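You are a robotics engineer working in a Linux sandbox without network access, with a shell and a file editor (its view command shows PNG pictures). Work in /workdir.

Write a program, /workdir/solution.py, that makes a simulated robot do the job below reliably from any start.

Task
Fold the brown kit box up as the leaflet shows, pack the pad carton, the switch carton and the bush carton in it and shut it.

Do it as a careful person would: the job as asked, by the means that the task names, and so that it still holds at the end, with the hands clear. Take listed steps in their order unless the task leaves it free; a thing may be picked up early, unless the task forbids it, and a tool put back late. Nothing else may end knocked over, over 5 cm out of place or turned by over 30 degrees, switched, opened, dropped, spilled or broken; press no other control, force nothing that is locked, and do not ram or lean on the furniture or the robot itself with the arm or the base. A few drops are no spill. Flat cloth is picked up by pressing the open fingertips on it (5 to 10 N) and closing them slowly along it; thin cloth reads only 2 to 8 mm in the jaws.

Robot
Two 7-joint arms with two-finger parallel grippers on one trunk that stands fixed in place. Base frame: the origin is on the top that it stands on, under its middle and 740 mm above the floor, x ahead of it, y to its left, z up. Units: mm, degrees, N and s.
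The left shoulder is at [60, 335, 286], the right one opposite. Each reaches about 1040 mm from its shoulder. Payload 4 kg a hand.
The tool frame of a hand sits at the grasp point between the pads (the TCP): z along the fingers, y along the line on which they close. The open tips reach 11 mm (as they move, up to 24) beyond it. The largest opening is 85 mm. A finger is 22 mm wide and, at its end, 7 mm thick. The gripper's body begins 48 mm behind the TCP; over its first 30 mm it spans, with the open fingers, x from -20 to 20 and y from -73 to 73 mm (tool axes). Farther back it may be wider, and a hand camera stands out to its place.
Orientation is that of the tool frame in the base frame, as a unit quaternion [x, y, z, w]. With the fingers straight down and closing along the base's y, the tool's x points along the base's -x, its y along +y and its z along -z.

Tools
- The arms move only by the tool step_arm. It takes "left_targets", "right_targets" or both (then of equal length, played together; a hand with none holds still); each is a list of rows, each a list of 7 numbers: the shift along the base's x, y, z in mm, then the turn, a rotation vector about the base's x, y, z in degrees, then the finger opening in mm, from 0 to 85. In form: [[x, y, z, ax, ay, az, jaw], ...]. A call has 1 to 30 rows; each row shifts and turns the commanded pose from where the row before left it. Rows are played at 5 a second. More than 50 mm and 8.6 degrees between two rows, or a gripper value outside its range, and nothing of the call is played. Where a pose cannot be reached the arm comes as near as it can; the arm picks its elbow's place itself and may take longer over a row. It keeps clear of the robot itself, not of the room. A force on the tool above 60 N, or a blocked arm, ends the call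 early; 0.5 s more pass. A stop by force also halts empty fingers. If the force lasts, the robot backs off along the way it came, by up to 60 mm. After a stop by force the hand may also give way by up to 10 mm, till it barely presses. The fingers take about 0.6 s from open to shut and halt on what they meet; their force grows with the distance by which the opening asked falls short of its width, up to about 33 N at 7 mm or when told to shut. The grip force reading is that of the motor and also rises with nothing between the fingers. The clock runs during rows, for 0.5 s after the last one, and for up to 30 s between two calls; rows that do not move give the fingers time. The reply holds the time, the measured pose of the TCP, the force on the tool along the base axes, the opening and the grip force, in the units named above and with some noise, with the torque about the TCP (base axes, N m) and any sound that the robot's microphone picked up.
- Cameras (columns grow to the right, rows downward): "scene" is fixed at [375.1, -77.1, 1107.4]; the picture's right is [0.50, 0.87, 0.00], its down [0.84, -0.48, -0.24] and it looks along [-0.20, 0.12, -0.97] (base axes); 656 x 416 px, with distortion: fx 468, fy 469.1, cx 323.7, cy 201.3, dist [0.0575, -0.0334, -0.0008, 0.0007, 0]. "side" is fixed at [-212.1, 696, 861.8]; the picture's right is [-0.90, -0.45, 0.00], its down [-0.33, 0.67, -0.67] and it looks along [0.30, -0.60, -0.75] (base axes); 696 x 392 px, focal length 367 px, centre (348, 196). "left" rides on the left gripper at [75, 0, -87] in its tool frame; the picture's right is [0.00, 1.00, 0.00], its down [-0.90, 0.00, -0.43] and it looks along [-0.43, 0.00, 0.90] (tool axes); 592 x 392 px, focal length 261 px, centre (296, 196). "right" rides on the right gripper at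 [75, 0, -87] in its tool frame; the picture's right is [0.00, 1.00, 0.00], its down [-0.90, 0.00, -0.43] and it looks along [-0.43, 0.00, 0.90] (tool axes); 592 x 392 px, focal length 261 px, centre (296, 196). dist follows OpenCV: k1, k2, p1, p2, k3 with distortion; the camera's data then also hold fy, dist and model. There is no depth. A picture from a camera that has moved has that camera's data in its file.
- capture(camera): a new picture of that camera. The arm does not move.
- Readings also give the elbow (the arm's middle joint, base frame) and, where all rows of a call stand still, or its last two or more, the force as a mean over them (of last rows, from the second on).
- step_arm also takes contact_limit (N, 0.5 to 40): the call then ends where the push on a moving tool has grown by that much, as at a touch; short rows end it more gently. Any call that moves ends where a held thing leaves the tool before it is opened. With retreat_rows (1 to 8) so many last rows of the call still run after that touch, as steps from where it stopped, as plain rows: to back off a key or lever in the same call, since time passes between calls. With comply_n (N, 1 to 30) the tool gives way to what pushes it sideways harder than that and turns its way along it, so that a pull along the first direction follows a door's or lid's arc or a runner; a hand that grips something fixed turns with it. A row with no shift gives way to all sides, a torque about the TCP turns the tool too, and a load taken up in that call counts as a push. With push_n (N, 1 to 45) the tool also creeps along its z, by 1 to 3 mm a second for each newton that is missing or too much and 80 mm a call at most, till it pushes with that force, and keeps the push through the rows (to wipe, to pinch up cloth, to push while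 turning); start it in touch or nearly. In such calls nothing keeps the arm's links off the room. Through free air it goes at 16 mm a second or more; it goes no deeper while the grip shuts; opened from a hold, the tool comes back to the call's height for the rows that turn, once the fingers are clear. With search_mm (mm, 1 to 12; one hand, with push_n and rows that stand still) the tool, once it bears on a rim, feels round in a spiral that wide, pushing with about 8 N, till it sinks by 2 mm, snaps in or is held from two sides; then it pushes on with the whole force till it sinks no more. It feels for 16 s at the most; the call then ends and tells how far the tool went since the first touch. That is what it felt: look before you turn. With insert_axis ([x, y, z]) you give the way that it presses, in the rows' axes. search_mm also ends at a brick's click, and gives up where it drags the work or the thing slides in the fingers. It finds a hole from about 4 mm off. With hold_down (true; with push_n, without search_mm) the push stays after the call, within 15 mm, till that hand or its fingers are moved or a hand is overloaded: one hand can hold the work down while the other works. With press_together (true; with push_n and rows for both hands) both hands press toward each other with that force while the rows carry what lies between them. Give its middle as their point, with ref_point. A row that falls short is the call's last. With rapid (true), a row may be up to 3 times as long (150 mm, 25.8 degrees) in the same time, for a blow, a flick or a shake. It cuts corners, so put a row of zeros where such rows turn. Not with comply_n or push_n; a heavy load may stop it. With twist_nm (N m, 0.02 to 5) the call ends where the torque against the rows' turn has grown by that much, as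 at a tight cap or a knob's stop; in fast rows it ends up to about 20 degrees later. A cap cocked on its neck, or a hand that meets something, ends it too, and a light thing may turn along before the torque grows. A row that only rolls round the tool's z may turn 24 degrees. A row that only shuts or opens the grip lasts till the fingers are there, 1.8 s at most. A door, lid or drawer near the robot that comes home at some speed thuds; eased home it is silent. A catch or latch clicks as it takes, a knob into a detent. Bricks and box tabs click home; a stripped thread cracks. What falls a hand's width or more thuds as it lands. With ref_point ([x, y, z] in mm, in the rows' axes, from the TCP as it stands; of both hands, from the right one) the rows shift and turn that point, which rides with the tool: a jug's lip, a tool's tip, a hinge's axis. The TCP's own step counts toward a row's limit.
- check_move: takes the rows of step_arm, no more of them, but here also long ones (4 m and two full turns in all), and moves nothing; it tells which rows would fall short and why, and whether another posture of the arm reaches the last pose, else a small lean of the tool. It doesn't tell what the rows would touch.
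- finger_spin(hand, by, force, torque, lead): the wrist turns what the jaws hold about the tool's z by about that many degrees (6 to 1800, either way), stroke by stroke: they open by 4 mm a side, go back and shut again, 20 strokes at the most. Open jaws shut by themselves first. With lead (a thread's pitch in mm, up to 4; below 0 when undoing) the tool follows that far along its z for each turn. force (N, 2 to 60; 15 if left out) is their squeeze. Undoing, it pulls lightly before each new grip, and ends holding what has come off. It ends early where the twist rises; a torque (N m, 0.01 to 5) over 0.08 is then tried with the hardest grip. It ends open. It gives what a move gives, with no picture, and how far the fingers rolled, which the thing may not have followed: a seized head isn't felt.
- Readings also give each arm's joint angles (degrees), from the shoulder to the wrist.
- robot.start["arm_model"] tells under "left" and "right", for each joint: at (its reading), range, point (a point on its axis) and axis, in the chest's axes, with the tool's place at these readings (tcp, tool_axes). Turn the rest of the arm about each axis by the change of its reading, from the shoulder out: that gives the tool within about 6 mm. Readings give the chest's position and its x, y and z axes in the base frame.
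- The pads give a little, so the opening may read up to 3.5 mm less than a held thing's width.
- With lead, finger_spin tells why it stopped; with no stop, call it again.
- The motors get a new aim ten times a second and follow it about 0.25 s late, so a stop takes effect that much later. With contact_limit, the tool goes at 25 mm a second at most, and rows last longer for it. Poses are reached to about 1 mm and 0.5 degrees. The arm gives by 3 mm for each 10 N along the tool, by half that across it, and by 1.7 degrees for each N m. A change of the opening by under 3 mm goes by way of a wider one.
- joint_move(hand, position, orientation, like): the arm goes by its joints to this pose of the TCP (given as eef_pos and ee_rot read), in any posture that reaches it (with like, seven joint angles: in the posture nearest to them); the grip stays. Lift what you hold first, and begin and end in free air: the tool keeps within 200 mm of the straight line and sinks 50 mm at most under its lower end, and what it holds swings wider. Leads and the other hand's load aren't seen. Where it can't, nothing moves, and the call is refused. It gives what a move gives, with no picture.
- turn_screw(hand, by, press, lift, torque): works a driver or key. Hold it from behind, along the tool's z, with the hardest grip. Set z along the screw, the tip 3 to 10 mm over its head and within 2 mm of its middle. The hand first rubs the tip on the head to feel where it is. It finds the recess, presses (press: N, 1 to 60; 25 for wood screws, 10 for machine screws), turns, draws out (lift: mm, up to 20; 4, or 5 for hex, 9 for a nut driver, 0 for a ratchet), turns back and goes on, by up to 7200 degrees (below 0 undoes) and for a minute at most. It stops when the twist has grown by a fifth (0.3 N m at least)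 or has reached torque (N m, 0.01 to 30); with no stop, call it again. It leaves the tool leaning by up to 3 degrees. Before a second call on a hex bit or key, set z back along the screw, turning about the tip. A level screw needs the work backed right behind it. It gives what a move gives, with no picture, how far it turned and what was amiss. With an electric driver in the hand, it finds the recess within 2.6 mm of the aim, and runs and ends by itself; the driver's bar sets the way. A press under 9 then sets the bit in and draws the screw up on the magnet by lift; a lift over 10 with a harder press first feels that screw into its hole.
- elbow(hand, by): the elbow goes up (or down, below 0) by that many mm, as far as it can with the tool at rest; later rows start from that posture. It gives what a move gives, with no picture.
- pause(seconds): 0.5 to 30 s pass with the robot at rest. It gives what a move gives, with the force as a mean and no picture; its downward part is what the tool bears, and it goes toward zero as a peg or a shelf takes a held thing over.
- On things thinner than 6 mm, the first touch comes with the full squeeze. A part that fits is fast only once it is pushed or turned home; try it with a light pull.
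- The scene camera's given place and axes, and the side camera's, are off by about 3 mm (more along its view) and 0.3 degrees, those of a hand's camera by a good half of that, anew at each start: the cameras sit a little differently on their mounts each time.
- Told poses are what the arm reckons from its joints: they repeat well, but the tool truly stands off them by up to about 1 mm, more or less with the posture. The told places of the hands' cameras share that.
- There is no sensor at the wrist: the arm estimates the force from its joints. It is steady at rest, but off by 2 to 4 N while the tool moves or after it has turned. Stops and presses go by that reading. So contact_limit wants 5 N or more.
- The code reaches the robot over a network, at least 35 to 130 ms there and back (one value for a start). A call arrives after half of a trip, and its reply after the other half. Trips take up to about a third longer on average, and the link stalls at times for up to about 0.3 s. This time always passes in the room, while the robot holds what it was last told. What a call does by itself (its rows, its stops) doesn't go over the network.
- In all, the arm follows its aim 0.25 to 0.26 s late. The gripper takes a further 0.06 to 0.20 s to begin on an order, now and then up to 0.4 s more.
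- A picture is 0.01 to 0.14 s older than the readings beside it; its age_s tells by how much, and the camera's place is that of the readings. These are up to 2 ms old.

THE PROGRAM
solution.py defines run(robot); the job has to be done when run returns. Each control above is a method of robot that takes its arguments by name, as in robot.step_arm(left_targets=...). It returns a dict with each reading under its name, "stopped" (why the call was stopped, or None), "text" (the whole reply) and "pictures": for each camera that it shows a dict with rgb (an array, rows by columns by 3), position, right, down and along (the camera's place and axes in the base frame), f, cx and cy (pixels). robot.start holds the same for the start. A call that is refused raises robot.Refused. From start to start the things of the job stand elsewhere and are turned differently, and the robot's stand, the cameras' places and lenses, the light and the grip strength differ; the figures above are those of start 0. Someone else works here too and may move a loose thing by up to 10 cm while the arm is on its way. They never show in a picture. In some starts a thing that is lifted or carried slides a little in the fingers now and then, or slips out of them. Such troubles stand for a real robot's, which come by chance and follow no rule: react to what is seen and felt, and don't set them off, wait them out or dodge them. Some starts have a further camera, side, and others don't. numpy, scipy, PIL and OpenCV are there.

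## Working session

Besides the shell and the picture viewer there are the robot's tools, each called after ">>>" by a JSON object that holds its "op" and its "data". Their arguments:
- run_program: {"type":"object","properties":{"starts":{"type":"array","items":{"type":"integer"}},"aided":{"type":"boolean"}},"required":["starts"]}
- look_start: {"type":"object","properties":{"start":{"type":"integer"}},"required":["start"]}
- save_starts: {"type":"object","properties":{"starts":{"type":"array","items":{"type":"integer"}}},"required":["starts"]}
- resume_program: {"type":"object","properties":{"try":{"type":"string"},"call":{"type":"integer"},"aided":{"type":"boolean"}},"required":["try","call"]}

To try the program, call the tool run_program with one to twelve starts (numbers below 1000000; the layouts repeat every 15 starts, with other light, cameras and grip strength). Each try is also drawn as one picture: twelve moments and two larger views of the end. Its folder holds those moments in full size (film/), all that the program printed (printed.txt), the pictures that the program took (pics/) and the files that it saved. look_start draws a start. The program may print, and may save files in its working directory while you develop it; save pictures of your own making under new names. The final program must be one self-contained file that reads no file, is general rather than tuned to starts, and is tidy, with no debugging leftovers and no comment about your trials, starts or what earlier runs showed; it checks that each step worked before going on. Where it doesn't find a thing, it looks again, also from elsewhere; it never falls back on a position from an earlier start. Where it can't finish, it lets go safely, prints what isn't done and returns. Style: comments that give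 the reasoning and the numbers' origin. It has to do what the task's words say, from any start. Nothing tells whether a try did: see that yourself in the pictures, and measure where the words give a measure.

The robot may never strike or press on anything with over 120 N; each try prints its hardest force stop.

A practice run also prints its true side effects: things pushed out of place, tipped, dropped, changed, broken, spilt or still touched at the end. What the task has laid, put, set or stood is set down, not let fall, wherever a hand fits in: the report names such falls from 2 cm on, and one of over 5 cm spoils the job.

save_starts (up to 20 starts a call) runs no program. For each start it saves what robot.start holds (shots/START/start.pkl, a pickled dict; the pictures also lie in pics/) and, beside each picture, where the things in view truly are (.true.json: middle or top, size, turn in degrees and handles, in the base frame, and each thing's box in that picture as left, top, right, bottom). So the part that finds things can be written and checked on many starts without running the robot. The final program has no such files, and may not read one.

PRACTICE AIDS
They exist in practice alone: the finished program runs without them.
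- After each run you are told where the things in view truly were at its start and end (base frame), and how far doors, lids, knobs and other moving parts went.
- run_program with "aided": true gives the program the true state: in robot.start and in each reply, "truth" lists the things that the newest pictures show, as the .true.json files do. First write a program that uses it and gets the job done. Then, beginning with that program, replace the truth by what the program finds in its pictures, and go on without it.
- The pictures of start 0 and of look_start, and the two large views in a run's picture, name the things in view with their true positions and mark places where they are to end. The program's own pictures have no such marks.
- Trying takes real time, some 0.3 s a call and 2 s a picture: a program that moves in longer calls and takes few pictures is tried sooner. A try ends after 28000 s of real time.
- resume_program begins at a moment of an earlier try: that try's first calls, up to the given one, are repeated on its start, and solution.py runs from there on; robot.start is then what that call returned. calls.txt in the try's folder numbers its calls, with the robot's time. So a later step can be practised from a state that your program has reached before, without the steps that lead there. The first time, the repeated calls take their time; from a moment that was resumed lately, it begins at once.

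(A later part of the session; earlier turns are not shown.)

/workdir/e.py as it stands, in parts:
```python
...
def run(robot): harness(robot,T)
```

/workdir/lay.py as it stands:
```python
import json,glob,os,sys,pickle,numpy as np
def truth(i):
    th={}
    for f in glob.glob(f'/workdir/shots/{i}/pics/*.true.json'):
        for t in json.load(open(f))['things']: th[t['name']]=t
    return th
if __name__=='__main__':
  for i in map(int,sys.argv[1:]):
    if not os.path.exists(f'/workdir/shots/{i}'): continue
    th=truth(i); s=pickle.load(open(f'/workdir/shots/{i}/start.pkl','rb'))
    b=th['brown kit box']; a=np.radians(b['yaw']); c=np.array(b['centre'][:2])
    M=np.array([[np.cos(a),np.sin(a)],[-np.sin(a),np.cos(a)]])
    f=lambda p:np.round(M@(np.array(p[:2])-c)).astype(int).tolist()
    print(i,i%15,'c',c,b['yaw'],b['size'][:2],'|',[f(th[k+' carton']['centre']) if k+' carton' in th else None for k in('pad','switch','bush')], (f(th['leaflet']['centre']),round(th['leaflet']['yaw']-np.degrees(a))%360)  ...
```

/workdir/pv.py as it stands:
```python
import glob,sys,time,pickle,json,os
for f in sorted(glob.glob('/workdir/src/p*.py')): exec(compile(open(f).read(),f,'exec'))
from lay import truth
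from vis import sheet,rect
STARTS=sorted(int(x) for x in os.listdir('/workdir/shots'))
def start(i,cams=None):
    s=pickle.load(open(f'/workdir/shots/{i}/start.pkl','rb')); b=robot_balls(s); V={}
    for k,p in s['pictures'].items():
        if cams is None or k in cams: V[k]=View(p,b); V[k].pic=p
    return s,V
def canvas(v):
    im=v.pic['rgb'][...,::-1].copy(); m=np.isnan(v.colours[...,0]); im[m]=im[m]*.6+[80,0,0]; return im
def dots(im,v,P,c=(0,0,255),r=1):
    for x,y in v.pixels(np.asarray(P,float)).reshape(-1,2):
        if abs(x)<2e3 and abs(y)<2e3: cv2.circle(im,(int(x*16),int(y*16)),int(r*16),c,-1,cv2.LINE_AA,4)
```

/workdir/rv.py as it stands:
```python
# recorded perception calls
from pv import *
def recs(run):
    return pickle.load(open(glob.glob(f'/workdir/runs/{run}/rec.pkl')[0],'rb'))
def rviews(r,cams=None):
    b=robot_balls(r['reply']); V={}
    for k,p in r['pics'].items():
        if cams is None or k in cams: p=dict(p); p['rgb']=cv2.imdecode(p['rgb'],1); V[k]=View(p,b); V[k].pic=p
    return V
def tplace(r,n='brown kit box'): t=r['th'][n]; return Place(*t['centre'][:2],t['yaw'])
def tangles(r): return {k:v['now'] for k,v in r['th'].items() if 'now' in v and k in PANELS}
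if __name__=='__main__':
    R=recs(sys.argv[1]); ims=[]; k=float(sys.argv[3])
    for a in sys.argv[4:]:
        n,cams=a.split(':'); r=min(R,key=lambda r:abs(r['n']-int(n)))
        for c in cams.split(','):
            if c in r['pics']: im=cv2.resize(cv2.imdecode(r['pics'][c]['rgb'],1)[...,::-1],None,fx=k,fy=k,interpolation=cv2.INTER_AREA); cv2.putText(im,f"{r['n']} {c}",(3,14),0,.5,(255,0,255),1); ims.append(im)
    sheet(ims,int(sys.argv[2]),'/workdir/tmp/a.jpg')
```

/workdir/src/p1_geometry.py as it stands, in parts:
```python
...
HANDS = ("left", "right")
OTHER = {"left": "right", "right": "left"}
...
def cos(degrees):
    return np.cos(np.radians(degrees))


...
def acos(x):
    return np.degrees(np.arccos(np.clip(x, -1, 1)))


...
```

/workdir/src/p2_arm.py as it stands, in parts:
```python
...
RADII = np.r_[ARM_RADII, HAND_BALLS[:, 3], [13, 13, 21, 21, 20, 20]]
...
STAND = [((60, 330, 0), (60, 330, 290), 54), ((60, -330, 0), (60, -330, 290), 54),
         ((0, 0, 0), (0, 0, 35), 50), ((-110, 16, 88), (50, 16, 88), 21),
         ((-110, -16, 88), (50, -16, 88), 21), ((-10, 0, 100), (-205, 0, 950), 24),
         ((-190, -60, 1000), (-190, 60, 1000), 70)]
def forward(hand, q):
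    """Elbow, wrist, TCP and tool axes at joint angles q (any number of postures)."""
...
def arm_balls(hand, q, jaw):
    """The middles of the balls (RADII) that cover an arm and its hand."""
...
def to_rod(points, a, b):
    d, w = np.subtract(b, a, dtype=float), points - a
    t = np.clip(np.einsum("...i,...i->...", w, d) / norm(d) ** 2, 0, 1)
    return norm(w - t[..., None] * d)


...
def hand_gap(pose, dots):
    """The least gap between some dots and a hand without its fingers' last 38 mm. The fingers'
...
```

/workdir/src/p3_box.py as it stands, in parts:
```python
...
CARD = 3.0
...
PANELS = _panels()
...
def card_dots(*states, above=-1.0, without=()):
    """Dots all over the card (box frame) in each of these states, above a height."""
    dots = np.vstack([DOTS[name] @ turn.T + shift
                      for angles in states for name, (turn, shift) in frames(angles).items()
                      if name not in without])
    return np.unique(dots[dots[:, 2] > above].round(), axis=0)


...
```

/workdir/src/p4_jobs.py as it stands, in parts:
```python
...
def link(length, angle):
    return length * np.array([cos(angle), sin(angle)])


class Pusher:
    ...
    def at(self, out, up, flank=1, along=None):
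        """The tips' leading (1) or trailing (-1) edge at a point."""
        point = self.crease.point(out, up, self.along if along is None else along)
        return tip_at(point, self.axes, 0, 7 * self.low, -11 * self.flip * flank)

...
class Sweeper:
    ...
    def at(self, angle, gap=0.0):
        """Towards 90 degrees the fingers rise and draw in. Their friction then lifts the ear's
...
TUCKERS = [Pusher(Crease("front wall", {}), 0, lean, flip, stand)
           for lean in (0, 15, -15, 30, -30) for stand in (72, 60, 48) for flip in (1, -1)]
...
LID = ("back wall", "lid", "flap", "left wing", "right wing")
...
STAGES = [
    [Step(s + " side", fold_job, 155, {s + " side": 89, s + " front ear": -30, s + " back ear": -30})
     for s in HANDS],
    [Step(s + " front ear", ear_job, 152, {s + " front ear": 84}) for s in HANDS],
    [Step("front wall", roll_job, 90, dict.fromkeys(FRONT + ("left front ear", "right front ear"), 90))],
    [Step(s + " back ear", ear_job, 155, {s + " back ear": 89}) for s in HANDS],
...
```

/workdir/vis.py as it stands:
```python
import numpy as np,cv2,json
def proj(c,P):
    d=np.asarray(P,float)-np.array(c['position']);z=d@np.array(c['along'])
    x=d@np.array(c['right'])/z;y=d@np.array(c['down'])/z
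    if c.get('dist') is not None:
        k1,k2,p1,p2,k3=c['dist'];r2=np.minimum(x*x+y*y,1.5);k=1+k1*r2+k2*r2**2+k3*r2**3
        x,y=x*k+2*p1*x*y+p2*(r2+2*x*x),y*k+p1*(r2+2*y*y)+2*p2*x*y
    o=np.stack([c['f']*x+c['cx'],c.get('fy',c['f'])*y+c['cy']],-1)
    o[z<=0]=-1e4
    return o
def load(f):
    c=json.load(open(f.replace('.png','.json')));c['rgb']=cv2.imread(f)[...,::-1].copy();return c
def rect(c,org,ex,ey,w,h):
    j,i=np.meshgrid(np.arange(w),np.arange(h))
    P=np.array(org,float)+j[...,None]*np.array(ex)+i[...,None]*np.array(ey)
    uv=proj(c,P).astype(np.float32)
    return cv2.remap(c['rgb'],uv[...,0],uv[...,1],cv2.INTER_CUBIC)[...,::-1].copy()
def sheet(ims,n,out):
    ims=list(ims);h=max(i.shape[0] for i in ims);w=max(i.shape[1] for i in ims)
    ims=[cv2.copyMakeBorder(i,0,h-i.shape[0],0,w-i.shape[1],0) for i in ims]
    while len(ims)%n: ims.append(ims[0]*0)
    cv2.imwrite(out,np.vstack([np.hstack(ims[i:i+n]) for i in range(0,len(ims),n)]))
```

>>> {"op": "run_program", "data": {"starts": [0,9,11,1], "aided": true}}

```text
start 0: the program ran to its end; ended at 320 s after 181 calls; force stops 0; side effects: none; picture: runs/037_start0/film.png
truly, at the start (base frame, mm): brown kit box middle [52.0, 162.0, 2.0], turned -4.0 degrees; pad carton middle [25.0, -186.0, 10.0], turned 47.0 degrees; brown kit box inside top [52.0, 163.0, 3.0], turned -4.0 degrees; switch carton middle [191.0, -61.0, 13.0], turned 117.0 degrees; bush carton middle [140.0, -169.0, 10.0], turned -41.0 degrees; brown kit box right side middle [175.0, 152.0, 2.0], turned to 0.0 degrees (shut 90.0, open 0.0); brown kit box right front ear middle [166.0, 40.0, 2.0], turned to -0.0 degrees (shut 90.0, open 0.0); brown kit box right back ear middle [183.0, 265.0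, 2.0], turned to 0.0 degrees (shut 90.0, open 0.0)
truly, at the end (base frame, mm): brown kit box middle [149.0, 93.0, 2.0], turned -136.0 degrees; pad carton middle [-25.0, -232.0, 10.0], turned 48.0 degrees; brown kit box inside top [150.0, 92.0, 3.0], turned -136.0 degrees; switch carton middle [-62.0, -121.0, 13.0], turned 117.0 degrees; bush carton middle [-164.0, -245.0, 10.0], turned -131.0 degrees; brown kit box right side middle [80.0, 26.0, 28.0], turned to 89.7 degrees (shut 90.0, open 0.0); brown kit box back wall middle [228.0, 12.0, 2.0], turned to 0.0 degrees (shut 90.0, open 0.0); brown kit box right front ear middle [-7.0, 92.0, 28.0], turned to -33.6 degrees (shut 90.0, open 0.0); brown kit box right lid wing middle [225.0, -146.0, 2.0], turned to 0.3 degrees (shut 90.0, open 0.0); brown kit box lid middle [303.0, -65.0, 2.0], turned to -0.0 degrees (shut 90.0, open 0.0); brown kit box front wall middle [70.0, 175.0, 2.0], turned to 0.1 degrees (shut 90.0, open 0.0); brown kit box left back ear middle [316.0, 99.0, 2.0], turned to 0.2 degrees (shut 90.0, open 0.0); brown kit box left side middle [238.0, 179.0, 2.0], turned to 0.1 degrees (shut 90.0, open 0.0); brown kit box wall top middle [49.0, 196.0, 2.0], turned to -0.0 degrees (shut 90.0, open 0.0); brown kit box left lid wing middle [387.0, 11.0, 2.0], turned to 0.1 degrees (shut 90.0, open 0.0); brown kit box inner wall middle [29.0, 217.0, 2.0], turned to -0.0 degrees (shut 90.0, open 0.0)
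truly, parts that move: brown kit box right side turns from 90 (shut) to 0 (open) degrees: 0 at the start, 0 to 156.8 on the way, 89.7 at the end; brown kit box right front ear turns from 90 (shut) to 0 (open) degrees: -0 at the start, -64.8 to -0 on the way, -33.6 at the end; brown kit box right back ear turns from 90 (shut) to 0 (open) degrees: 0 at the start, -64.8 to 0.2 on the way, -33.6 at the end; brown kit box inner wall turns from 90 (shut) to 0 (open) degrees: -0 at the start, -0 to -0 on the way, -0 at the end; brown kit box wall top turns from 90 (shut) to 0 (open) degrees: -0 at the start, -0 to -0 on the way, -0 at the end; brown kit box front wall turns from 90 (shut) to 0 (open) degrees: -0 at the start, -0 to 0.4 on the way, 0.1 at the end; brown kit box left front ear turns from 90 (shut) to 0 (open) degrees: -0 at the start, -0 to 0.1 on the way, 0.1 at the end; brown kit box left side turns from 90 (shut) to 0 (open) degrees: 0 at the start, 0 to 0.1 on the way, 0.1 at the end
Trying again, as the left arm finds no free way.
Trying again, as the pad carton didn't get to its place.
Trying again, as no arm reaches the box to move it.

start 9: the program ran to its end; ended at 1039 s after 690 calls; force stops 0; side effects: none; picture: runs/037_start9/film.png
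truly, at the start (base frame, mm): brown kit box middle [203.0, 127.0, 2.0], turned -9.0 degrees; pad carton middle [13.0, -109.0, 10.0], turned -87.0 degrees; brown kit box inside top [204.0, 129.0, 3.0], turned -9.0 degrees; switch carton middle [125.0, -213.0, 13.0], turned -52.0 degrees; bush carton middle [267.0, -141.0, 10.0], turned 166.0 degrees; brown kit box right back ear middle [343.0, 218.0, 2.0], turned to 0.0 degrees (shut 90.0, open 0.0); brown kit box right side middle [325.0, 107.0, 2.0], turned to -0.0 degrees (shut 90.0, open 0.0); brown kit box right lid wing middle [351.0, 331.0, 2.0], turned to 0.0 degrees (shut 90.0, open 0.0); brown kit box right front ear middle [307.0, -4.0, 2.0], turned to -0.0 degrees (shut 90.0, open 0.0); brown kit box back wall middle [222.0, 239.0, 2.0], turned to -0.0 degrees (shut 90.0, open 0.0); brown kit box lid middle [239.0, 345.0, 2.0], turned to 0.0 degrees (shut 90.0, open 0.0); brown kit box front wall middle [185.0, 15.0, 2.0], turned to -0.0 degrees (shut 90.0, open 0.0); brown kit box wall top middle [180.0, -14.0, 2.0], turned to -0.0 degrees (shut 90.0, open 0.0); brown kit box inner wall middle [176.0, -43.0, 2.0], turned to -0.0 degrees (shut 90.0, open 0.0); brown kit box lid flap middle [256.0, 448.0, 2.0], turned to 0.0 degrees (shut 90.0, open 0.0); brown kit box left back ear middle [100.0, 258.0, 2.0], turned to 0.0 degrees (shut 90.0, open 0.0)
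truly, at the end (base frame, mm): brown kit box middle [136.0, 147.0, 2.0], turned -126.0 degrees; pad carton middle [141.0, 145.0, 13.0], turned -36.0 degrees; brown kit box inside top [137.0, 146.0, 3.0], turned -126.0 degrees; switch carton middle [108.0, 101.0, 16.0], turned -35.0 degrees; bush carton middle [172.0, 190.0, 13.0], turned -36.0 degrees; brown kit box wall top middle [68.0, 196.0, 55.0], turned to 79.7 degrees (shut 90.0, open 0.0); brown kit box right back ear middle [165.0, 42.0, 28.0], turned to 86.7 degrees (shut 90.0, open 0.0); brown kit box left back ear middle [247.0, 150.0, 29.0], turned to 81.2 degrees (shut 90.0, open 0.0); brown kit box back wall middle [226.0, 81.0, 12.0], turned to 22.9 degrees (shut 90.0, open 0.0); brown kit box front wall middle [66.0, 198.0, 28.0], turned to 89.6 degrees (shut 90.0, open 0.0); brown kit box inner wall middle [71.0, 194.0, 30.0], turned to 99.4 degrees (shut 90.0, open 0.0); brown kit box lid middle [299.0, 28.0, 70.0], turned to 13.1 degrees (shut 90.0, open 0.0); brown kit box right front ear middle [29.0, 142.0, 28.0], turned to 89.6 degrees (shut 90.0, open 0.0); brown kit box left side middle [193.0, 225.0, 28.0], turned to 88.9 degrees (shut 90.0, open 0.0); brown kit box right side middle [79.0, 69.0, 28.0], turned to 89.8 degrees (shut 90.0, open 0.0); brown kit box left lid wing middle [344.0, 107.0, 89.0], turned to 94.8 degrees (shut 90.0, open 0.0)
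truly, parts that move: brown kit box right back ear turns from 90 (shut) to 0 (open) degrees: 0 at the start, -64.1 to 149.5 on the way, 86.7 at the end; brown kit box right side turns from 90 (shut) to 0 (open) degrees: -0 at the start, -0 to 156.6 on the way, 89.8 at the end; brown kit box right lid wing turns from 90 (shut) to 0 (open) degrees: 0 at the start, 0 to 163.9 on the way, 96 at the end; brown kit box right front ear turns from 90 (shut) to 0 (open) degrees: -0 at the start, -64.2 to 144.8 on the way, 89.6 at the end; brown kit box back wall turns from 90 (shut) to 0 (open) degrees: -0 at the start, -0.1 to 90.5 on the way, 22.9 at the end; brown kit box lid turns from 90 (shut) to 0 (open) degrees: 0 at the start, -0.7 to 48.1 on the way, 13.1 at the end; brown kit box front wall turns from 90 (shut) to 0 (open) degrees: -0 at the start, -0.1 to 90.6 on the way, 89.6 at the end; brown kit box wall top turns from 90 (shut) to 0 (open) degrees: -0 at the start, -0 to 82.3 on the way, 79.7 at the end
Trying again, as the lid stands open.
Trying again, as the lid stands open.
Trying again, as the lid stands open.

start 11: the program ran to its end; ended at 730 s after 579 calls; force stops 0; side effects: none; picture: runs/037_start11/film.png
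truly, at the start (base frame, mm): brown kit box middle [314.0, 388.0, 2.0], turned 108.0 degrees; pad carton middle [601.0, 575.0, 10.0], turned 160.0 degrees; brown kit box inside top [312.0, 387.0, 3.0], turned 108.0 degrees; switch carton middle [396.0, 738.0, 13.0], turned -76.0 degrees; bush carton middle [430.0, 632.0, 10.0], turned -24.0 degrees; leaflet middle [502.0, 101.0, 133.0], turned -133.0 degrees; brown kit box right front ear middle [383.0, 540.0, 2.0], turned to -0.0 degrees (shut 90.0, open 0.0); brown kit box right side middle [276.0, 505.0, 2.0], turned to 0.0 degrees (shut 90.0, open 0.0); brown kit box front wall middle [422.0, 423.0, 2.0], turned to -0.0 degrees (shut 90.0, open 0.0); brown kit box wall top middle [450.0, 432.0, 2.0], turned to -0.0 degrees (shut 90.0, open 0.0); brown kit box inner wall middle [478.0, 441.0, 2.0], turned to -0.0 degrees (shut 90.0, open 0.0); brown kit box left side middle [352.0, 271.0, 2.0], turned to 0.0 degrees (shut 90.0, open 0.0); brown kit box left back ear middle [245.0, 236.0, 2.0], turned to 0.0 degrees (shut 90.0, open 0.0); brown kit box right back ear middle [169.0, 470.0, 2.0], turned to 0.0 degrees (shut 90.0, open 0.0); brown kit box left front ear middle [459.0, 306.0, 2.0], turned to -0.0 degrees (shut 90.0, open 0.0); brown kit box left lid wing middle [135.0, 211.0, 2.0], turned to 0.0 degrees (shut 90.0, open 0.0)
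truly, at the end (base frame, mm): brown kit box middle [305.0, 288.0, 2.0], turned 13.0 degrees; pad carton middle [301.0, 290.0, 13.0], turned 103.0 degrees; brown kit box inside top [305.0, 290.0, 3.0], turned 13.0 degrees; switch carton middle [357.0, 302.0, 16.0], turned -77.0 degrees; bush carton middle [248.0, 277.0, 13.0], turned -77.0 degrees; brown kit box wall top middle [323.0, 207.0, 55.0], turned to 88.4 degrees (shut 90.0, open 0.0); brown kit box front wall middle [324.0, 203.0, 28.0], turned to 89.5 degrees (shut 90.0, open 0.0); brown kit box inner wall middle [323.0, 210.0, 29.0], turned to 90.8 degrees (shut 90.0, open 0.0); leaflet middle [502.0, 101.0, 133.0], turned -133.0 degrees; brown kit box left side middle [211.0, 267.0, 28.0], turned to 89.1 degrees (shut 90.0, open 0.0); brown kit box right side middle [399.0, 309.0, 28.0], turned to 89.7 degrees (shut 90.0, open 0.0); brown kit box lid flap middle [253.0, 522.0, 168.0], turned to 58.6 degrees (shut 90.0, open 0.0); brown kit box left back ear middle [221.0, 356.0, 28.0], turned to 86.6 degrees (shut 90.0, open 0.0); brown kit box right back ear middle [352.0, 387.0, 28.0], turned to 85.0 degrees (shut 90.0, open 0.0); brown kit box right lid wing middle [357.0, 481.0, 104.0], turned to 87.2 degrees (shut 90.0, open 0.0); brown kit box back wall middle [281.0, 395.0, 15.0], turned to 31.3 degrees (shut 90.0, open 0.0)
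truly, parts that move: brown kit box right front ear turns from 90 (shut) to 0 (open) degrees: -0 at the start, -71 to 142.7 on the way, 89.6 at the end; brown kit box right side turns from 90 (shut) to 0 (open) degrees: 0 at the start, 0 to 158.7 on the way, 89.7 at the end; brown kit box front wall turns from 90 (shut) to 0 (open) degrees: -0 at the start, -0.1 to 90.6 on the way, 89.5 at the end; brown kit box wall top turns from 90 (shut) to 0 (open) degrees: -0 at the start, -0 to 90.1 on the way, 88.4 at the end; brown kit box inner wall turns from 90 (shut) to 0 (open) degrees: -0 at the start, -0 to 125.9 on the way, 90.8 at the end; brown kit box left side turns from 90 (shut) to 0 (open) degrees: 0 at the start, 0 to 158 on the way, 89.1 at the end; brown kit box left back ear turns from 90 (shut) to 0 (open) degrees: 0 at the start, -68.8 to 150 on the way, 86.6 at the end; brown kit box right back ear turns from 90 (shut) to 0 (open) degrees: 0 at the start, -71 to 146.7 on the way, 85 at the end
Trying again, as the lid stands open.
Trying again, as the lid stands open.
Trying again, as the box isn't where it was.

start 1: the program ran to its end; ended at 964 s after 701 calls; force stops 0; side effects: none; picture: runs/037_start1/film.png
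truly, at the start (base frame, mm): brown kit box middle [284.0, 333.0, 2.0], turned 122.0 degrees; pad carton middle [409.0, 574.0, 10.0], turned 24.0 degrees; brown kit box inside top [283.0, 332.0, 3.0], turned 122.0 degrees; switch carton middle [563.0, 561.0, 13.0], turned 6.0 degrees; bush carton middle [322.0, 637.0, 10.0], turned -12.0 degrees; leaflet middle [483.0, 116.0, 133.0], turned -148.0 degrees; brown kit box inner wall middle [431.0, 424.0, 2.0], turned to -0.0 degrees (shut 90.0, open 0.0); brown kit box wall top middle [406.0, 408.0, 2.0], turned to -0.0 degrees (shut 90.0, open 0.0); brown kit box right front ear middle [315.0, 497.0, 2.0], turned to -0.0 degrees (shut 90.0, open 0.0); brown kit box front wall middle [381.0, 393.0, 2.0], turned to -0.0 degrees (shut 90.0, open 0.0); brown kit box left back ear middle [254.0, 169.0, 2.0], turned to 0.0 degrees (shut 90.0, open 0.0); brown kit box left side middle [349.0, 228.0, 2.0], turned to 0.0 degrees (shut 90.0, open 0.0); brown kit box left lid wing middle [153.0, 119.0, 2.0], turned to 0.0 degrees (shut 90.0, open 0.0); brown kit box left front ear middle [445.0, 288.0, 2.0], turned to -0.0 degrees (shut 90.0, open 0.0); brown kit box right side middle [220.0, 438.0, 2.0], turned to 0.0 degrees (shut 90.0, open 0.0); brown kit box back wall middle [188.0, 273.0, 2.0], turned to -0.0 degrees (shut 90.0, open 0.0)
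truly, at the end (base frame, mm): brown kit box middle [241.0, 245.0, 2.0], turned -36.0 degrees; pad carton middle [244.0, 249.0, 13.0], turned -127.0 degrees; brown kit box inside top [242.0, 247.0, 3.0], turned -36.0 degrees; switch carton middle [288.0, 217.0, 16.0], turned 54.0 degrees; bush carton middle [197.0, 283.0, 13.0], turned 54.0 degrees; brown kit box wall top middle [192.0, 178.0, 55.0], turned to 78.7 degrees (shut 90.0, open 0.0); brown kit box lid middle [348.0, 392.0, 94.0], turned to 20.8 degrees (shut 90.0, open 0.0); brown kit box left back ear middle [236.0, 353.0, 29.0], turned to 87.3 degrees (shut 90.0, open 0.0); brown kit box back wall middle [305.0, 334.0, 16.0], turned to 31.6 degrees (shut 90.0, open 0.0); brown kit box right back ear middle [346.0, 274.0, 29.0], turned to 86.7 degrees (shut 90.0, open 0.0); brown kit box left lid wing middle [267.0, 433.0, 109.0], turned to 95.6 degrees (shut 90.0, open 0.0); brown kit box front wall middle [190.0, 175.0, 28.0], turned to 89.6 degrees (shut 90.0, open 0.0); brown kit box right lid wing middle [412.0, 328.0, 109.0], turned to 97.1 degrees (shut 90.0, open 0.0); brown kit box inner wall middle [194.0, 181.0, 30.0], turned to 100.4 degrees (shut 90.0, open 0.0); brown kit box lid flap middle [372.0, 426.0, 179.0], turned to 58.5 degrees (shut 90.0, open 0.0); brown kit box left side middle [162.0, 302.0, 28.0], turned to 88.7 degrees (shut 90.0, open 0.0)
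truly, parts that move: brown kit box inner wall turns from 90 (shut) to 0 (open) degrees: -0 at the start, -0 to 128.7 on the way, 100.4 at the end; brown kit box wall top turns from 90 (shut) to 0 (open) degrees: -0 at the start, -0 to 81 on the way, 78.7 at the end; brown kit box right front ear turns from 90 (shut) to 0 (open) degrees: -0 at the start, -66.3 to 143.9 on the way, 89.6 at the end; brown kit box front wall turns from 90 (shut) to 0 (open) degrees: -0 at the start, -0.1 to 90.6 on the way, 89.6 at the end; brown kit box left back ear turns from 90 (shut) to 0 (open) degrees: 0 at the start, -63.8 to 150.6 on the way, 87.3 at the end; brown kit box left side turns from 90 (shut) to 0 (open) degrees: 0 at the start, 0 to 156.5 on the way, 88.7 at the end; brown kit box left lid wing turns from 90 (shut) to 0 (open) degrees: 0 at the start, 0 to 163.6 on the way, 95.6 at the end; brown kit box left front ear turns from 90 (shut) to 0 (open) degrees: -0 at the start, -63.9 to 144 on the way, 89.6 at the end
Trying again, as the right arm can't move there: it found no way there; nothing moved.
Trying again, as the lid stands open.
Trying again, as the lid stands open.
```

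```bash
cd /workdir; ./lg 4 | cut -c1-700
```

```text
== 037_start0

#17 t17 risi [52,162,-4] r4 h92 0.6
#18 RETRY the left arm finds no free way
#22 t21 risi [52,162,-4] l8 h59 0.5 (box [-6,0,-2] ) -> risi=21 | top F[4,-10,5] -> risi=157 -> risi=91
#67 MOVE [46,162,-6] [218,73,180] HOPOFF [-23,5,21,1,-39,-4,16] REFUSED right [137,-29,35,41,-4,87,-42] [152,-65,36,39,50,74,-84] [29,37,-66,129,44,61,-120] REFUSED right [137,-29,35,41,-4,87,-42] [145,-47,36,40,23,81,-63] [29,37,-66,129,44,61,-120] C pad l [-62,-145,-43] (pad [-50,-46,1] 10.0 0 )
#101 RETRY the pad carton didn't get to its place
#101 MOVE [47,160,-6] [218,73,180] C switch l [-62,-120,117] {#113 row 2 (left hand):  changed by as much as was asked; the co } C bush l [-163,-244,-131]
#181 RETRY no arm reaches the box to move it
FAILED enough

== 037_start1

#17 t16 lesi [284,333,122] r3 h173 0.3 (box [-2,1,-1] ) -> lesi=19 | top F[0,3,7] -> lesi=156 -> lesi=90
#56 MOVE [282,334,121] [321,365,319] C pad l [699,398,24] {#76 row 2 (left hand):  changed by as much as was asked; the co } C switch l [681,522,6] {#93 row 2 (left hand):  changed by as much as was asked; the co } C bush l [468,804,-12] {#130 out of reach,approached as far as the arm can: row 3 (row  }
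#134 t185 risi [321,366,-41] l17 h32 0.9 (box [-4,5,1] ) -> risi=19 | top F[3,0,9] -> risi=157 -> risi=90
#176 t243 rifrea [318,371,-40] r2 h121 0.8 (box [0,-6,0] ) | top F[-2,-1,-1] -> rifrea=144 risi=85 -> rifrea=83 risi=91
#209 MOVE [319,365,-40] [243,345,22]
#233 t333 lefrea [243,346,22] r7 h111 0.6 | top F[-2,4,-7] -> lesi=84 lefrea=144 -> lesi=90 lefrea=83
#264 MOVE [243,346,22] [279,309,322] REFUSED right [75,27,15,79,10,38,-131] [107,17,6,46,-12,39,-136] [-77,40,-61,131,25,53,125] REFUSED right [91,22,10,63,-1,38,-134] [107,17,6,46,-12,39,-136] [-77,40,-61,131,25,53,125] REFUSED right [98,20,5,54,-4,39,-137] [107,17,6,46,-12,39,-136] [-77,40,-61,131,25,53,125]
#275 RETRY the right arm can't move there: it found no way there; nothing moved
#279 MOVE [243,346,22] [279,309,322]
#297 t465 frwa [279,309,-38] r6 h47 1.0 -> inwa=12 wato=5 | over F[-4,-1,1] -> inwa=104 wato=19 rifrea=90 frwa=90 lesi=86 lefrea=90 risi=87 | pull 3 F[-3,10,2] -> inwa=122 wato=57 lesi=88 | draw 3 F[-1,7,-7] {#334 k,click } | press F[-2,8,25] -> inwa=99 wato=81 risi=89 (box [-4,-3,-1] )
#341 t518 lebaea [276,307,-39] l8 h100 0.6 | top F[-1,2,1] -> lebaea=150 -> lebaea=87
#375 t560 ribaea [277,309,-39] l0 h100 0.7 | top F[-2,0,0] -> ribaea=149 -> ribaea=87
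#396 t584 riwi [277,309,-39] l4 h101 1.0 (box [0,2,2] ) (box [0,-2,1] ) -> riwi=2 (box [2,-3,3] ) -> riwi=18 | top F[-1,-2,6] -> riwi=166 -> riwi=97
#453 t643 lewi [278,304,-33] l2 h101 1.0 (box [8,-3,-3] ) -> lewi=10 | top F[1,0,4] -> lewi=164 -> lewi=96
#486 t679 fl [286,302,-36] l8 h101 1.0 (box [-4,0,-1] ) -> fl=21 | top F[-3,3,2] -> fl=107 -> fl=61
#514 t707 bawa [282,302,-37] l2 h99 1.0 (box [-3,-3,0] ) -> bawa=24 | top F[-1,3,1] -> lebaea=90 bawa=90 ribaea=90 li=13 -> lebaea=87 bawa=39 ribaea=87 li=-0
#552 t759 pa [280,301,-37]  (box [-1,-4,0] ) C pad l [279,301,-127] {#572 row 7 (left hand):  changed by as much as was asked; the co }
#578 t797 sw [278,298,-36]  C switch l [324,268,54] {#594 row 7 (left hand):  changed by as much as was asked; the co }
#600 t832 bu [278,298,-36]  C bush l [234,334,54] {#614 row 7 (left hand):  changed by as much as was asked; the co }
#620 t860 li [278,298,-36] l4 h3 1.0 HOPOFF [10,0,9,0,1,-1,0] HOPOFF [14,0,13,0,0,-1,0] | wings F[-3,0,6] -> lebaea=90 bawa=90 ribaea=90 li=43 (at [0,-19,0] ) | stop F[-2,3,1] -> li=32 (at [1,-54,0] ) | flap F[-7,1,-7] -> wato=79 li=29 (at [1,-59,0] ) | down F[-6,0,-8] -> li=34 (at [1,-59,0] ) | in F[-2,1,11] -> li=42 (at [1,-59,0] ) | shut F[-1,6,38] -> li=48 fl=54 (at [0,-60,0] ) (box [-37,-53,0] ) -> bawa=70 li=31 fl=58
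#664 RETRY the lid stands open
#664 t921 li [241,245,-36] l6 h7 0.9 -> lebaea=87 bawa=42 ribaea=87 li=23 | wings F[-3,0,3] | stop F[-4,1,2] -> bawa=34 li=21 | flap F[-4,0,-8] | down F[-4,0,-7] | in F[-4,0,4] | shut F[-3,-1,4] -> bawa=31
#701 RETRY the lid stands open
FAILED enough

== 037_start11

#17 t16 lesi [314,388,108] r2 h179 1.0 (box [-1,2,-1] ) -> lesi=19 | top F[-10,9,10] -> lesi=158 -> lesi=91
#55 t58 risi [313,390,107] l3 h55 0.9 -> risi=24 | top F[5,0,13] -> risi=159 -> risi=92
#93 t99 rifrea [314,389,106] l7 h196 1.0 | top F[4,-1,0] -> rifrea=142 risi=86 -> rifrea=83 risi=92
#121 t132 lefrea [314,386,106] l4 h197 1.0 | top F[4,-1,1] -> lesi=86 lefrea=145 -> lesi=92 lefrea=84
#153 t181 frwa [313,384,106] l6 h55 0.6 -> wato=3 inwa=15 | over F[1,-1,3] -> rifrea=90 risi=87 frwa=90 wato=15 inwa=108 lesi=88 lefrea=90 | pull 5 F[0,12,5] -> wato=58 inwa=121 | draw 8 F[4,11,-1] -> risi=89 (at [-1,-6,-2] ) {#191 k,click } | press F[9,12,39] -> wato=90 inwa=90 (at [-1,-7,-2] ) (box [7,1,-2] )
#199 t247 lebaea [317,382,104] r2 h100 0.7 | top F[-3,4,-1] -> lebaea=150 -> lebaea=87
#229 MOVE [317,382,104] [285,338,383]
#251 t322 ribaea [284,338,23] l12 h100 0.8 | top F[1,3,1] -> ribaea=146 -> ribaea=85
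#280 t356 riwi [284,339,23] l4 h101 1.0 (box [0,2,1] ) -> riwi=19 | top F[2,5,4] -> riwi=164 -> riwi=97
#319 t401 lewi [284,339,24] l19 h101 0.9 (box [4,0,-2] ) -> lewi=19 | top F[-1,3,4] -> lewi=159 -> lewi=94
#358 t438 fl [288,338,21] l8 h101 1.0 (box [-2,-3,-1] ) -> fl=21 | top F[-1,5,3] -> fl=106 -> fl=61
#388 t472 bawa [285,334,20] l6 h99 1.0 (box [-4,-4,0] ) -> bawa=24 | top F[0,2,0] -> lebaea=90 ribaea=90 bawa=90 li=13 -> lebaea=87 ribaea=86 bawa=39 li=-0
#428 t529 pa [281,332,20]  (box [-1,-5,0] ) C pad l [277,329,110] {#446 row 7 (left hand):  changed by as much as was asked; the co }
#452 t560 sw [280,327,20]  C switch l [331,349,-70] {#465 row 7 (left hand):  changed by as much as was asked; the co }
#471 t588 bu [280,327,20]  C bush l [225,310,-70] {#485 row 7 (left hand):  changed by as much as was asked; the co }
#491 t618 li [280,327,20] l6 h7 1.0 | wings F[1,-2,0] -> lebaea=90 ribaea=90 bawa=90 li=52 | stop F[-2,3,0] -> li=41 fl=66 (at [2,-37,-1] ) | flap F[-2,-2,0] -> bawa=88 li=35 fl=103 (at [1,-48,-1] ) | down F[-3,-4,1] -> bawa=90 li=40 fl=113 (at [1,-48,-1] ) | in F[-1,5,24] (at [1,-48,-1] ) | shut F[0,12,47] -> li=47 fl=84 (at [1,-49,-1] ) (box [19,-52,-1] ) -> bawa=74 li=32 fl=65
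#534 RETRY the lid stands open
#534 t677 li [299,275,19] l6 h19 0.2 -> lebaea=87 ribaea=86 bawa=43 li=22 | wings F[-1,-2,-2] | stop F[-1,0,-3] -> bawa=35 li=20 | flap F[-4,-2,-1] | down F[-3,-1,1] | in F[-1,0,-2] | shut F[1,-2,-3] -> bawa=31
#573 RETRY the lid stands open
#573 t725 li [299,275,19] l6 h19 0.2 (box [6,13,-6] ) -> riwi=87 fl=59
#579 RETRY the box isn't where it was
FAILED enough

== 037_start9

#17 t17 risi [203,127,-9] l8 h57 1.0 (box [-4,1,-2] ) -> risi=20 | top F[5,-4,7] -> risi=157 -> risi=91
#57 MOVE [199,128,-11] [225,167,339] HOPOFF [14,0,13,1,1,0,0]
#85 t130 lesi [225,168,-21] r16 h115 0.7 HOPOFF [12,0,12,0,-1,0,1] (box [3,-1,1] ) -> lesi=19 | top F[-5,1,9] -> lesi=152 -> lesi=88
#125 t179 rifrea [228,167,-20] r2 h44 1.0 | top F[-1,2,0] -> risi=86 rifrea=144 -> risi=91 rifrea=84
#155 t222 lefrea [227,167,-20] r11 h44 0.3 | top F[3,-3,-3] -> lesi=82 lefrea=142 -> lesi=88 lefrea=82
#174 t246 frwa [227,167,-19] r8 h44 1.0 -> wato=3 inwa=14 | over F[-4,3,4] -> risi=88 rifrea=90 frwa=90 wato=16 inwa=107 lesi=85 lefrea=91 | pull 5 F[-3,17,2] -> wato=58 inwa=121 lesi=88 | draw 5 F[-2,12,-3] (at [-3,-6,-2] ) {#213 k,click } | press F[-2,16,31] -> wato=82 inwa=98 (at [-3,-6,-2] ) (box [-5,-5,-2] )
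#220 t313 ribaea [223,164,-21] r0 h100 0.7 | top F[-5,7,3] -> ribaea=150 -> ribaea=87
#252 MOVE [225,167,-21] [144,148,252] REFUSED right [51,61,-40,52,35,77,-104] [58,39,-59,20,38,33,-55] [93,18,-3,103,12,45,21] -> risi=90
#278 t412 lebaea [144,147,-108] l4 h99 0.5 HOPOFF [-9,1,-10,0,1,0,-1] HOPOFF [-21,1,-21,-1,0,0,0] | top F[3,1,-3] -> lebaea=151 -> lebaea=88
#313 t457 lewi [144,148,-108] l9 h101 1.0 -> lewi=21 | top F[3,0,4] -> lewi=161 -> lewi=95
#351 t496 riwi [144,147,-108] l4 h101 1.0 -> riwi=19 | top F[3,2,2] -> riwi=164 -> riwi=96
#382 t530 fl [144,148,-107] l2 h101 1.0 -> fl=22 | top F[3,7,-1] -> fl=106 -> fl=61
#410 t561 bawa [143,150,-107] l2 h99 0.8 (box [-1,-3,-1] ) -> bawa=24 | top F[2,0,-2] -> ribaea=90 bawa=90 li=13 lebaea=90 -> ribaea=87 bawa=40 li=-0 lebaea=88
#448 t617 pa [142,148,-108]  (box [0,-2,1] ) C pad l [145,147,-17] {#470 row 2 (left hand):  changed by as much as was asked; the co }
#476 t662 sw [142,146,-107]  HOPOFF [-103,21,17,0,-112,74,36] C switch r [129,93,-17] {#492 row 7 (right hand):  changed by as much as was asked; the c }
#498 t716 bu [142,146,-107]  C bush r [162,200,-17] {#512 row 7 (right hand):  changed by as much as was asked; the c }
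#518 t750 li [142,146,-107] l8 h13 0.9 | wings F[1,-1,2] -> ribaea=90 bawa=90 li=48 lebaea=90 (at [0,-9,0] ) | stop F[1,0,-2] -> li=34 (at [1,-54,0] ) | flap F[-10,-8,6] -> li=29 wato=80 fl=54 (at [1,-58,1] ) | down F[-9,-7,8] -> li=33 fl=84 (at [1,-59,1] ) | in F[0,1,6] (at [1,-59,1] ) | shut F[-1,0,10] -> li=39 fl=66 (at [1,-68,1] ) (box [-66,19,1] ) -> bawa=71 li=28 fl=62
#565 RETRY the lid stands open
#565 MOVE [76,165,-106] [136,148,234] (box [-2,-4,-2] ) -> ribaea=87 bawa=47 li=22 lebaea=88 (box [-29,18,-4] ) -> bawa=23 li=17 fl=70 lebaea=80
#605 t921 li [135,147,-126] l0 h25 0.5 | wings F[0,-1,0] | stop F[1,0,0] | flap F[-7,-9,8] | down F[-7,-10,7] | in F[0,-1,0] | shut F[-1,-3,1]
#651 RETRY the lid stands open
#651 t991 li [135,147,-126] l0 h25 0.5 -> li=13 fl=65 | wings F[-1,-2,1] | stop F[0,1,-1] | flap F[-7,-9,7] | down F[-5,-10,6] | in F[-1,-1,1] | shut F[0,-2,0]
#690 RETRY the lid stands open
FAILED enough
```

```bash
cd /workdir && cat > tmp/d3.py <<'E'
from rv import *
def near(h,q,o=None):
    a=arm_balls(h,np.array(q,float),0.)
    g=np.array([to_rod(a,x,y)-r-RADII for x,y,r in STAND]); g[:,:2]=500
    i=np.unravel_index(g.argmin(),g.shape); s=f'{h} {np.round(q).astype(int)} stand{i[0]} ball{i[1]} gap {g.min():.0f} at {a[i[1]].round()} tcp {forward(h,q)[2].round()}'
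    if o is not None: s+=' other %.0f'%(cdist(a,arm_balls(OTHER[h],np.array(o,float),0.))-RADII-RADII[:,None]).min()
    print(s)
for a,b,o in [([137,-29,35,41,-4,87,-42],[145,-47,36,40,23,81,-63],[29,37,-66,129,44,61,-120]),([98,20,5,54,-4,39,-137],[107,17,6,46,-12,39,-136],[-77,40,-61,131,25,53,125]),([51,61,-40,52,35,77,-104],[58,39,-59,20,38,33,-55],[93,18,-3,103,12,45,21])]:
    near('right',a,o); near('right',b,o)
for run,lo,hi in(('037_start9',57,100),('037_start9',278,300),('037_start9',476,490),('037_start1',620,640),('037_start0',67,100),('037_start0',150,181)):
    last={}
    for r in recs(run):
        if lo<=r['n']<=hi:
            for h in HANDS:
                q=np.array(r['reply'][h+'_joint angles'])
                if h in last and np.abs(q-last[h]).max()>12: print(run[4:],r['n'],end=' '); near(h,q,r['reply'][OTHER[h]+'_joint angles'])
                last[h]=q
E
./py tmp/d3.py
```

```text
right [137 -29  35  41  -4  87 -42] stand1 ball2 gap 143 at [ 154. -408.  507.] tcp [142. -77. 883.] other 295
right [145 -47  36  40  23  81 -63] stand1 ball2 gap 144 at [ 215. -430.  458.] tcp [ 410. -133.  859.] other 303
right [  98   20    5   54   -4   39 -137] stand5 ball7 gap 115 at [ 27.  40. 746.] tcp [ -8. 399. 647.] other 131
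right [ 107   17    6   46  -12   39 -136] stand5 ball8 gap 71 at [-36.  62. 831.] tcp [-133.  350.  769.] other 289
right [  51   61  -40   52   35   77 -104] stand1 ball2 gap 144 at [ 204. -163.  408.] tcp [330. 254. 115.] other 45
right [ 58  39 -59  20  38  33 -55] stand1 ball2 gap 143 at [ 150. -199.  482.] tcp [281. 433. 843.] other 42
start9 76 left [  43   19    0  125    0   35 -123] stand0 ball2 gap 143 at [126. 278. 524.] tcp [295. 110. 117.] other 72
start9 76 right [  66    4    7   77   18   38 -101] stand1 ball2 gap 142 at [  73. -317.  538.] tcp [416. 168. 620.] other 72
start9 85 left [  35   20   -4  126    2   34 -109] stand0 ball2 gap 143 at [135. 287. 523.] tcp [314. 133. 113.] other 70
start9 92 left [  7  23   1 134 -26  44 -23] stand0 ball23 gap 110 at [234. 268. 161.] tcp [242. 216. 105.] other 130
start9 292 left [ 58 -10  -1  80  -1  40  22] stand0 ball2 gap 142 at [ 43. 371. 534.] tcp [ 315. -115.  702.] other 53
start9 292 right [  98   44    2   86   24   63 -128] stand0 ball12 gap 53 at [ 35. 183. 286.] tcp [116. 156. 105.] other 53
start9 300 left [ 17  20   0 128   0  42  90] stand0 ball22 gap 142 at [267. 268. 180.] tcp [299. 258. 110.] other 64
start9 487 left [-31 -30   0  80  -1  40 -49] stand0 ball2 gap 143 at [-52. 271. 504.] tcp [355. 499. 852.] other 370
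start9 487 right [ 10  46 -55 129  23  60 134] stand1 ball15 gap 58 at [ 126. -212.  225.] tcp [ 132. -207.   99.] other 370
start1 629 left [-70  -1  -8  91 -76 -48 -11] stand0 ball2 gap 142 at [ 52. 328. 538.] tcp [104. 885. 763.] other 117
start1 629 right [ 49  43 -52 112 -94 -46  80] stand0 ball23 gap 85 at [146. 196. 180.] tcp [202. 195. 126.] other 117
start1 638 left [-41  42  -1  70 -18  94  76] stand0 ball2 gap 143 at [183. 447. 473.] tcp [460. 539. 216.] other 121
start0 92 left [  89   36    0  100  -14   37 -125] stand1 ball22 gap 51 at [  70. -205.  161.] tcp [  28. -183.  100.] other 101
start0 92 right [ 86 -10  -2  50  -3  40 -96] stand6 ball14 gap 112 at [ 17.  11. 984.] tcp [ 58. 103. 995.] other 101
start0 165 right [ 62  26 -21 116  15  40  62] stand3 ball21 gap 53 at [132.  17. 136.] tcp [139.  31. 112.] other 189
start0 172 right [ 54  26  -3 119 -34  43 124] stand3 ball19 gap 62 at [142.  26. 111.] tcp [148.  28. 120.] other 224
start0 181 right [ 48  22  -8 133 -46  29 121] stand4 ball19 gap 53 at [135.  -7. 102.] tcp [141.  -7. 112.] other 264
```

```bash
cd /workdir && cat > tmp/d3.py <<'E'
from pv import *
A={}
for st in STAGES[:-1]:
    for s in st: A.update(s.result)
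D=card_dots(*[{**A,'back wall':90,'lid':l,'flap':f} for l in range(0,68,3) for f in (56,64)],without=[n for n in PANELS if n not in LID])
for k,t in enumerate(TUCKERS):
    def on_flap(lid, flap, gap=0):
        slope = 90 - lid
        return t.at(*((-173.4, 52.9) + link(163, slope) + link(27, slope - flap)+ link(CARD / 2 + gap, slope - flap + 90)))
    if t.lean>=0: print(k,t.lean,round(acos(-t.axes[2,2]/cos(t.lean))),t.flip,[round(hand_gap(t.at(2,z),D)) for z in (15,30,42)],[round(hand_gap(on_flap(l,f),card_dots({**A,'back wall':90,'lid':l,'flap':f}))) for l,f in((66,60),(66,109),(77.5,109))])
E
./py tmp/d3.py
```

```text
0 0 18 1 [-15, -9, -3] [31, 13, 12]
1 0 18 -1 [-19, -21, -20] [31, 13, 12]
2 0 30 1 [6, 12, 9] [36, 16, 14]
3 0 30 -1 [-11, -2, 4] [36, 16, 14]
4 0 42 1 [25, 26, 18] [37, 20, 17]
5 0 42 -1 [14, 20, 18] [37, 20, 17]
6 15 18 1 [-15, -10, -5] [27, 10, 8]
7 15 18 -1 [-19, -18, -20] [27, 10, 8]
8 15 30 1 [4, 10, 9] [32, 13, 10]
9 15 30 -1 [-12, -4, 2] [32, 13, 10]
10 15 42 1 [23, 26, 18] [33, 17, 13]
11 15 42 -1 [12, 18, 18] [33, 17, 13]
18 30 18 1 [-20, -16, -11] [21, 4, 2]
19 30 18 -1 [-17, -15, -21] [21, 4, 2]
20 30 30 1 [-4, 2, 7] [27, 8, 4]
21 30 30 -1 [-21, -14, -7] [27, 8, 4]
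22 30 42 1 [15, 19, 18] [27, 12, 9]
23 30 42 -1 [2, 8, 14] [27, 12, 9]
```

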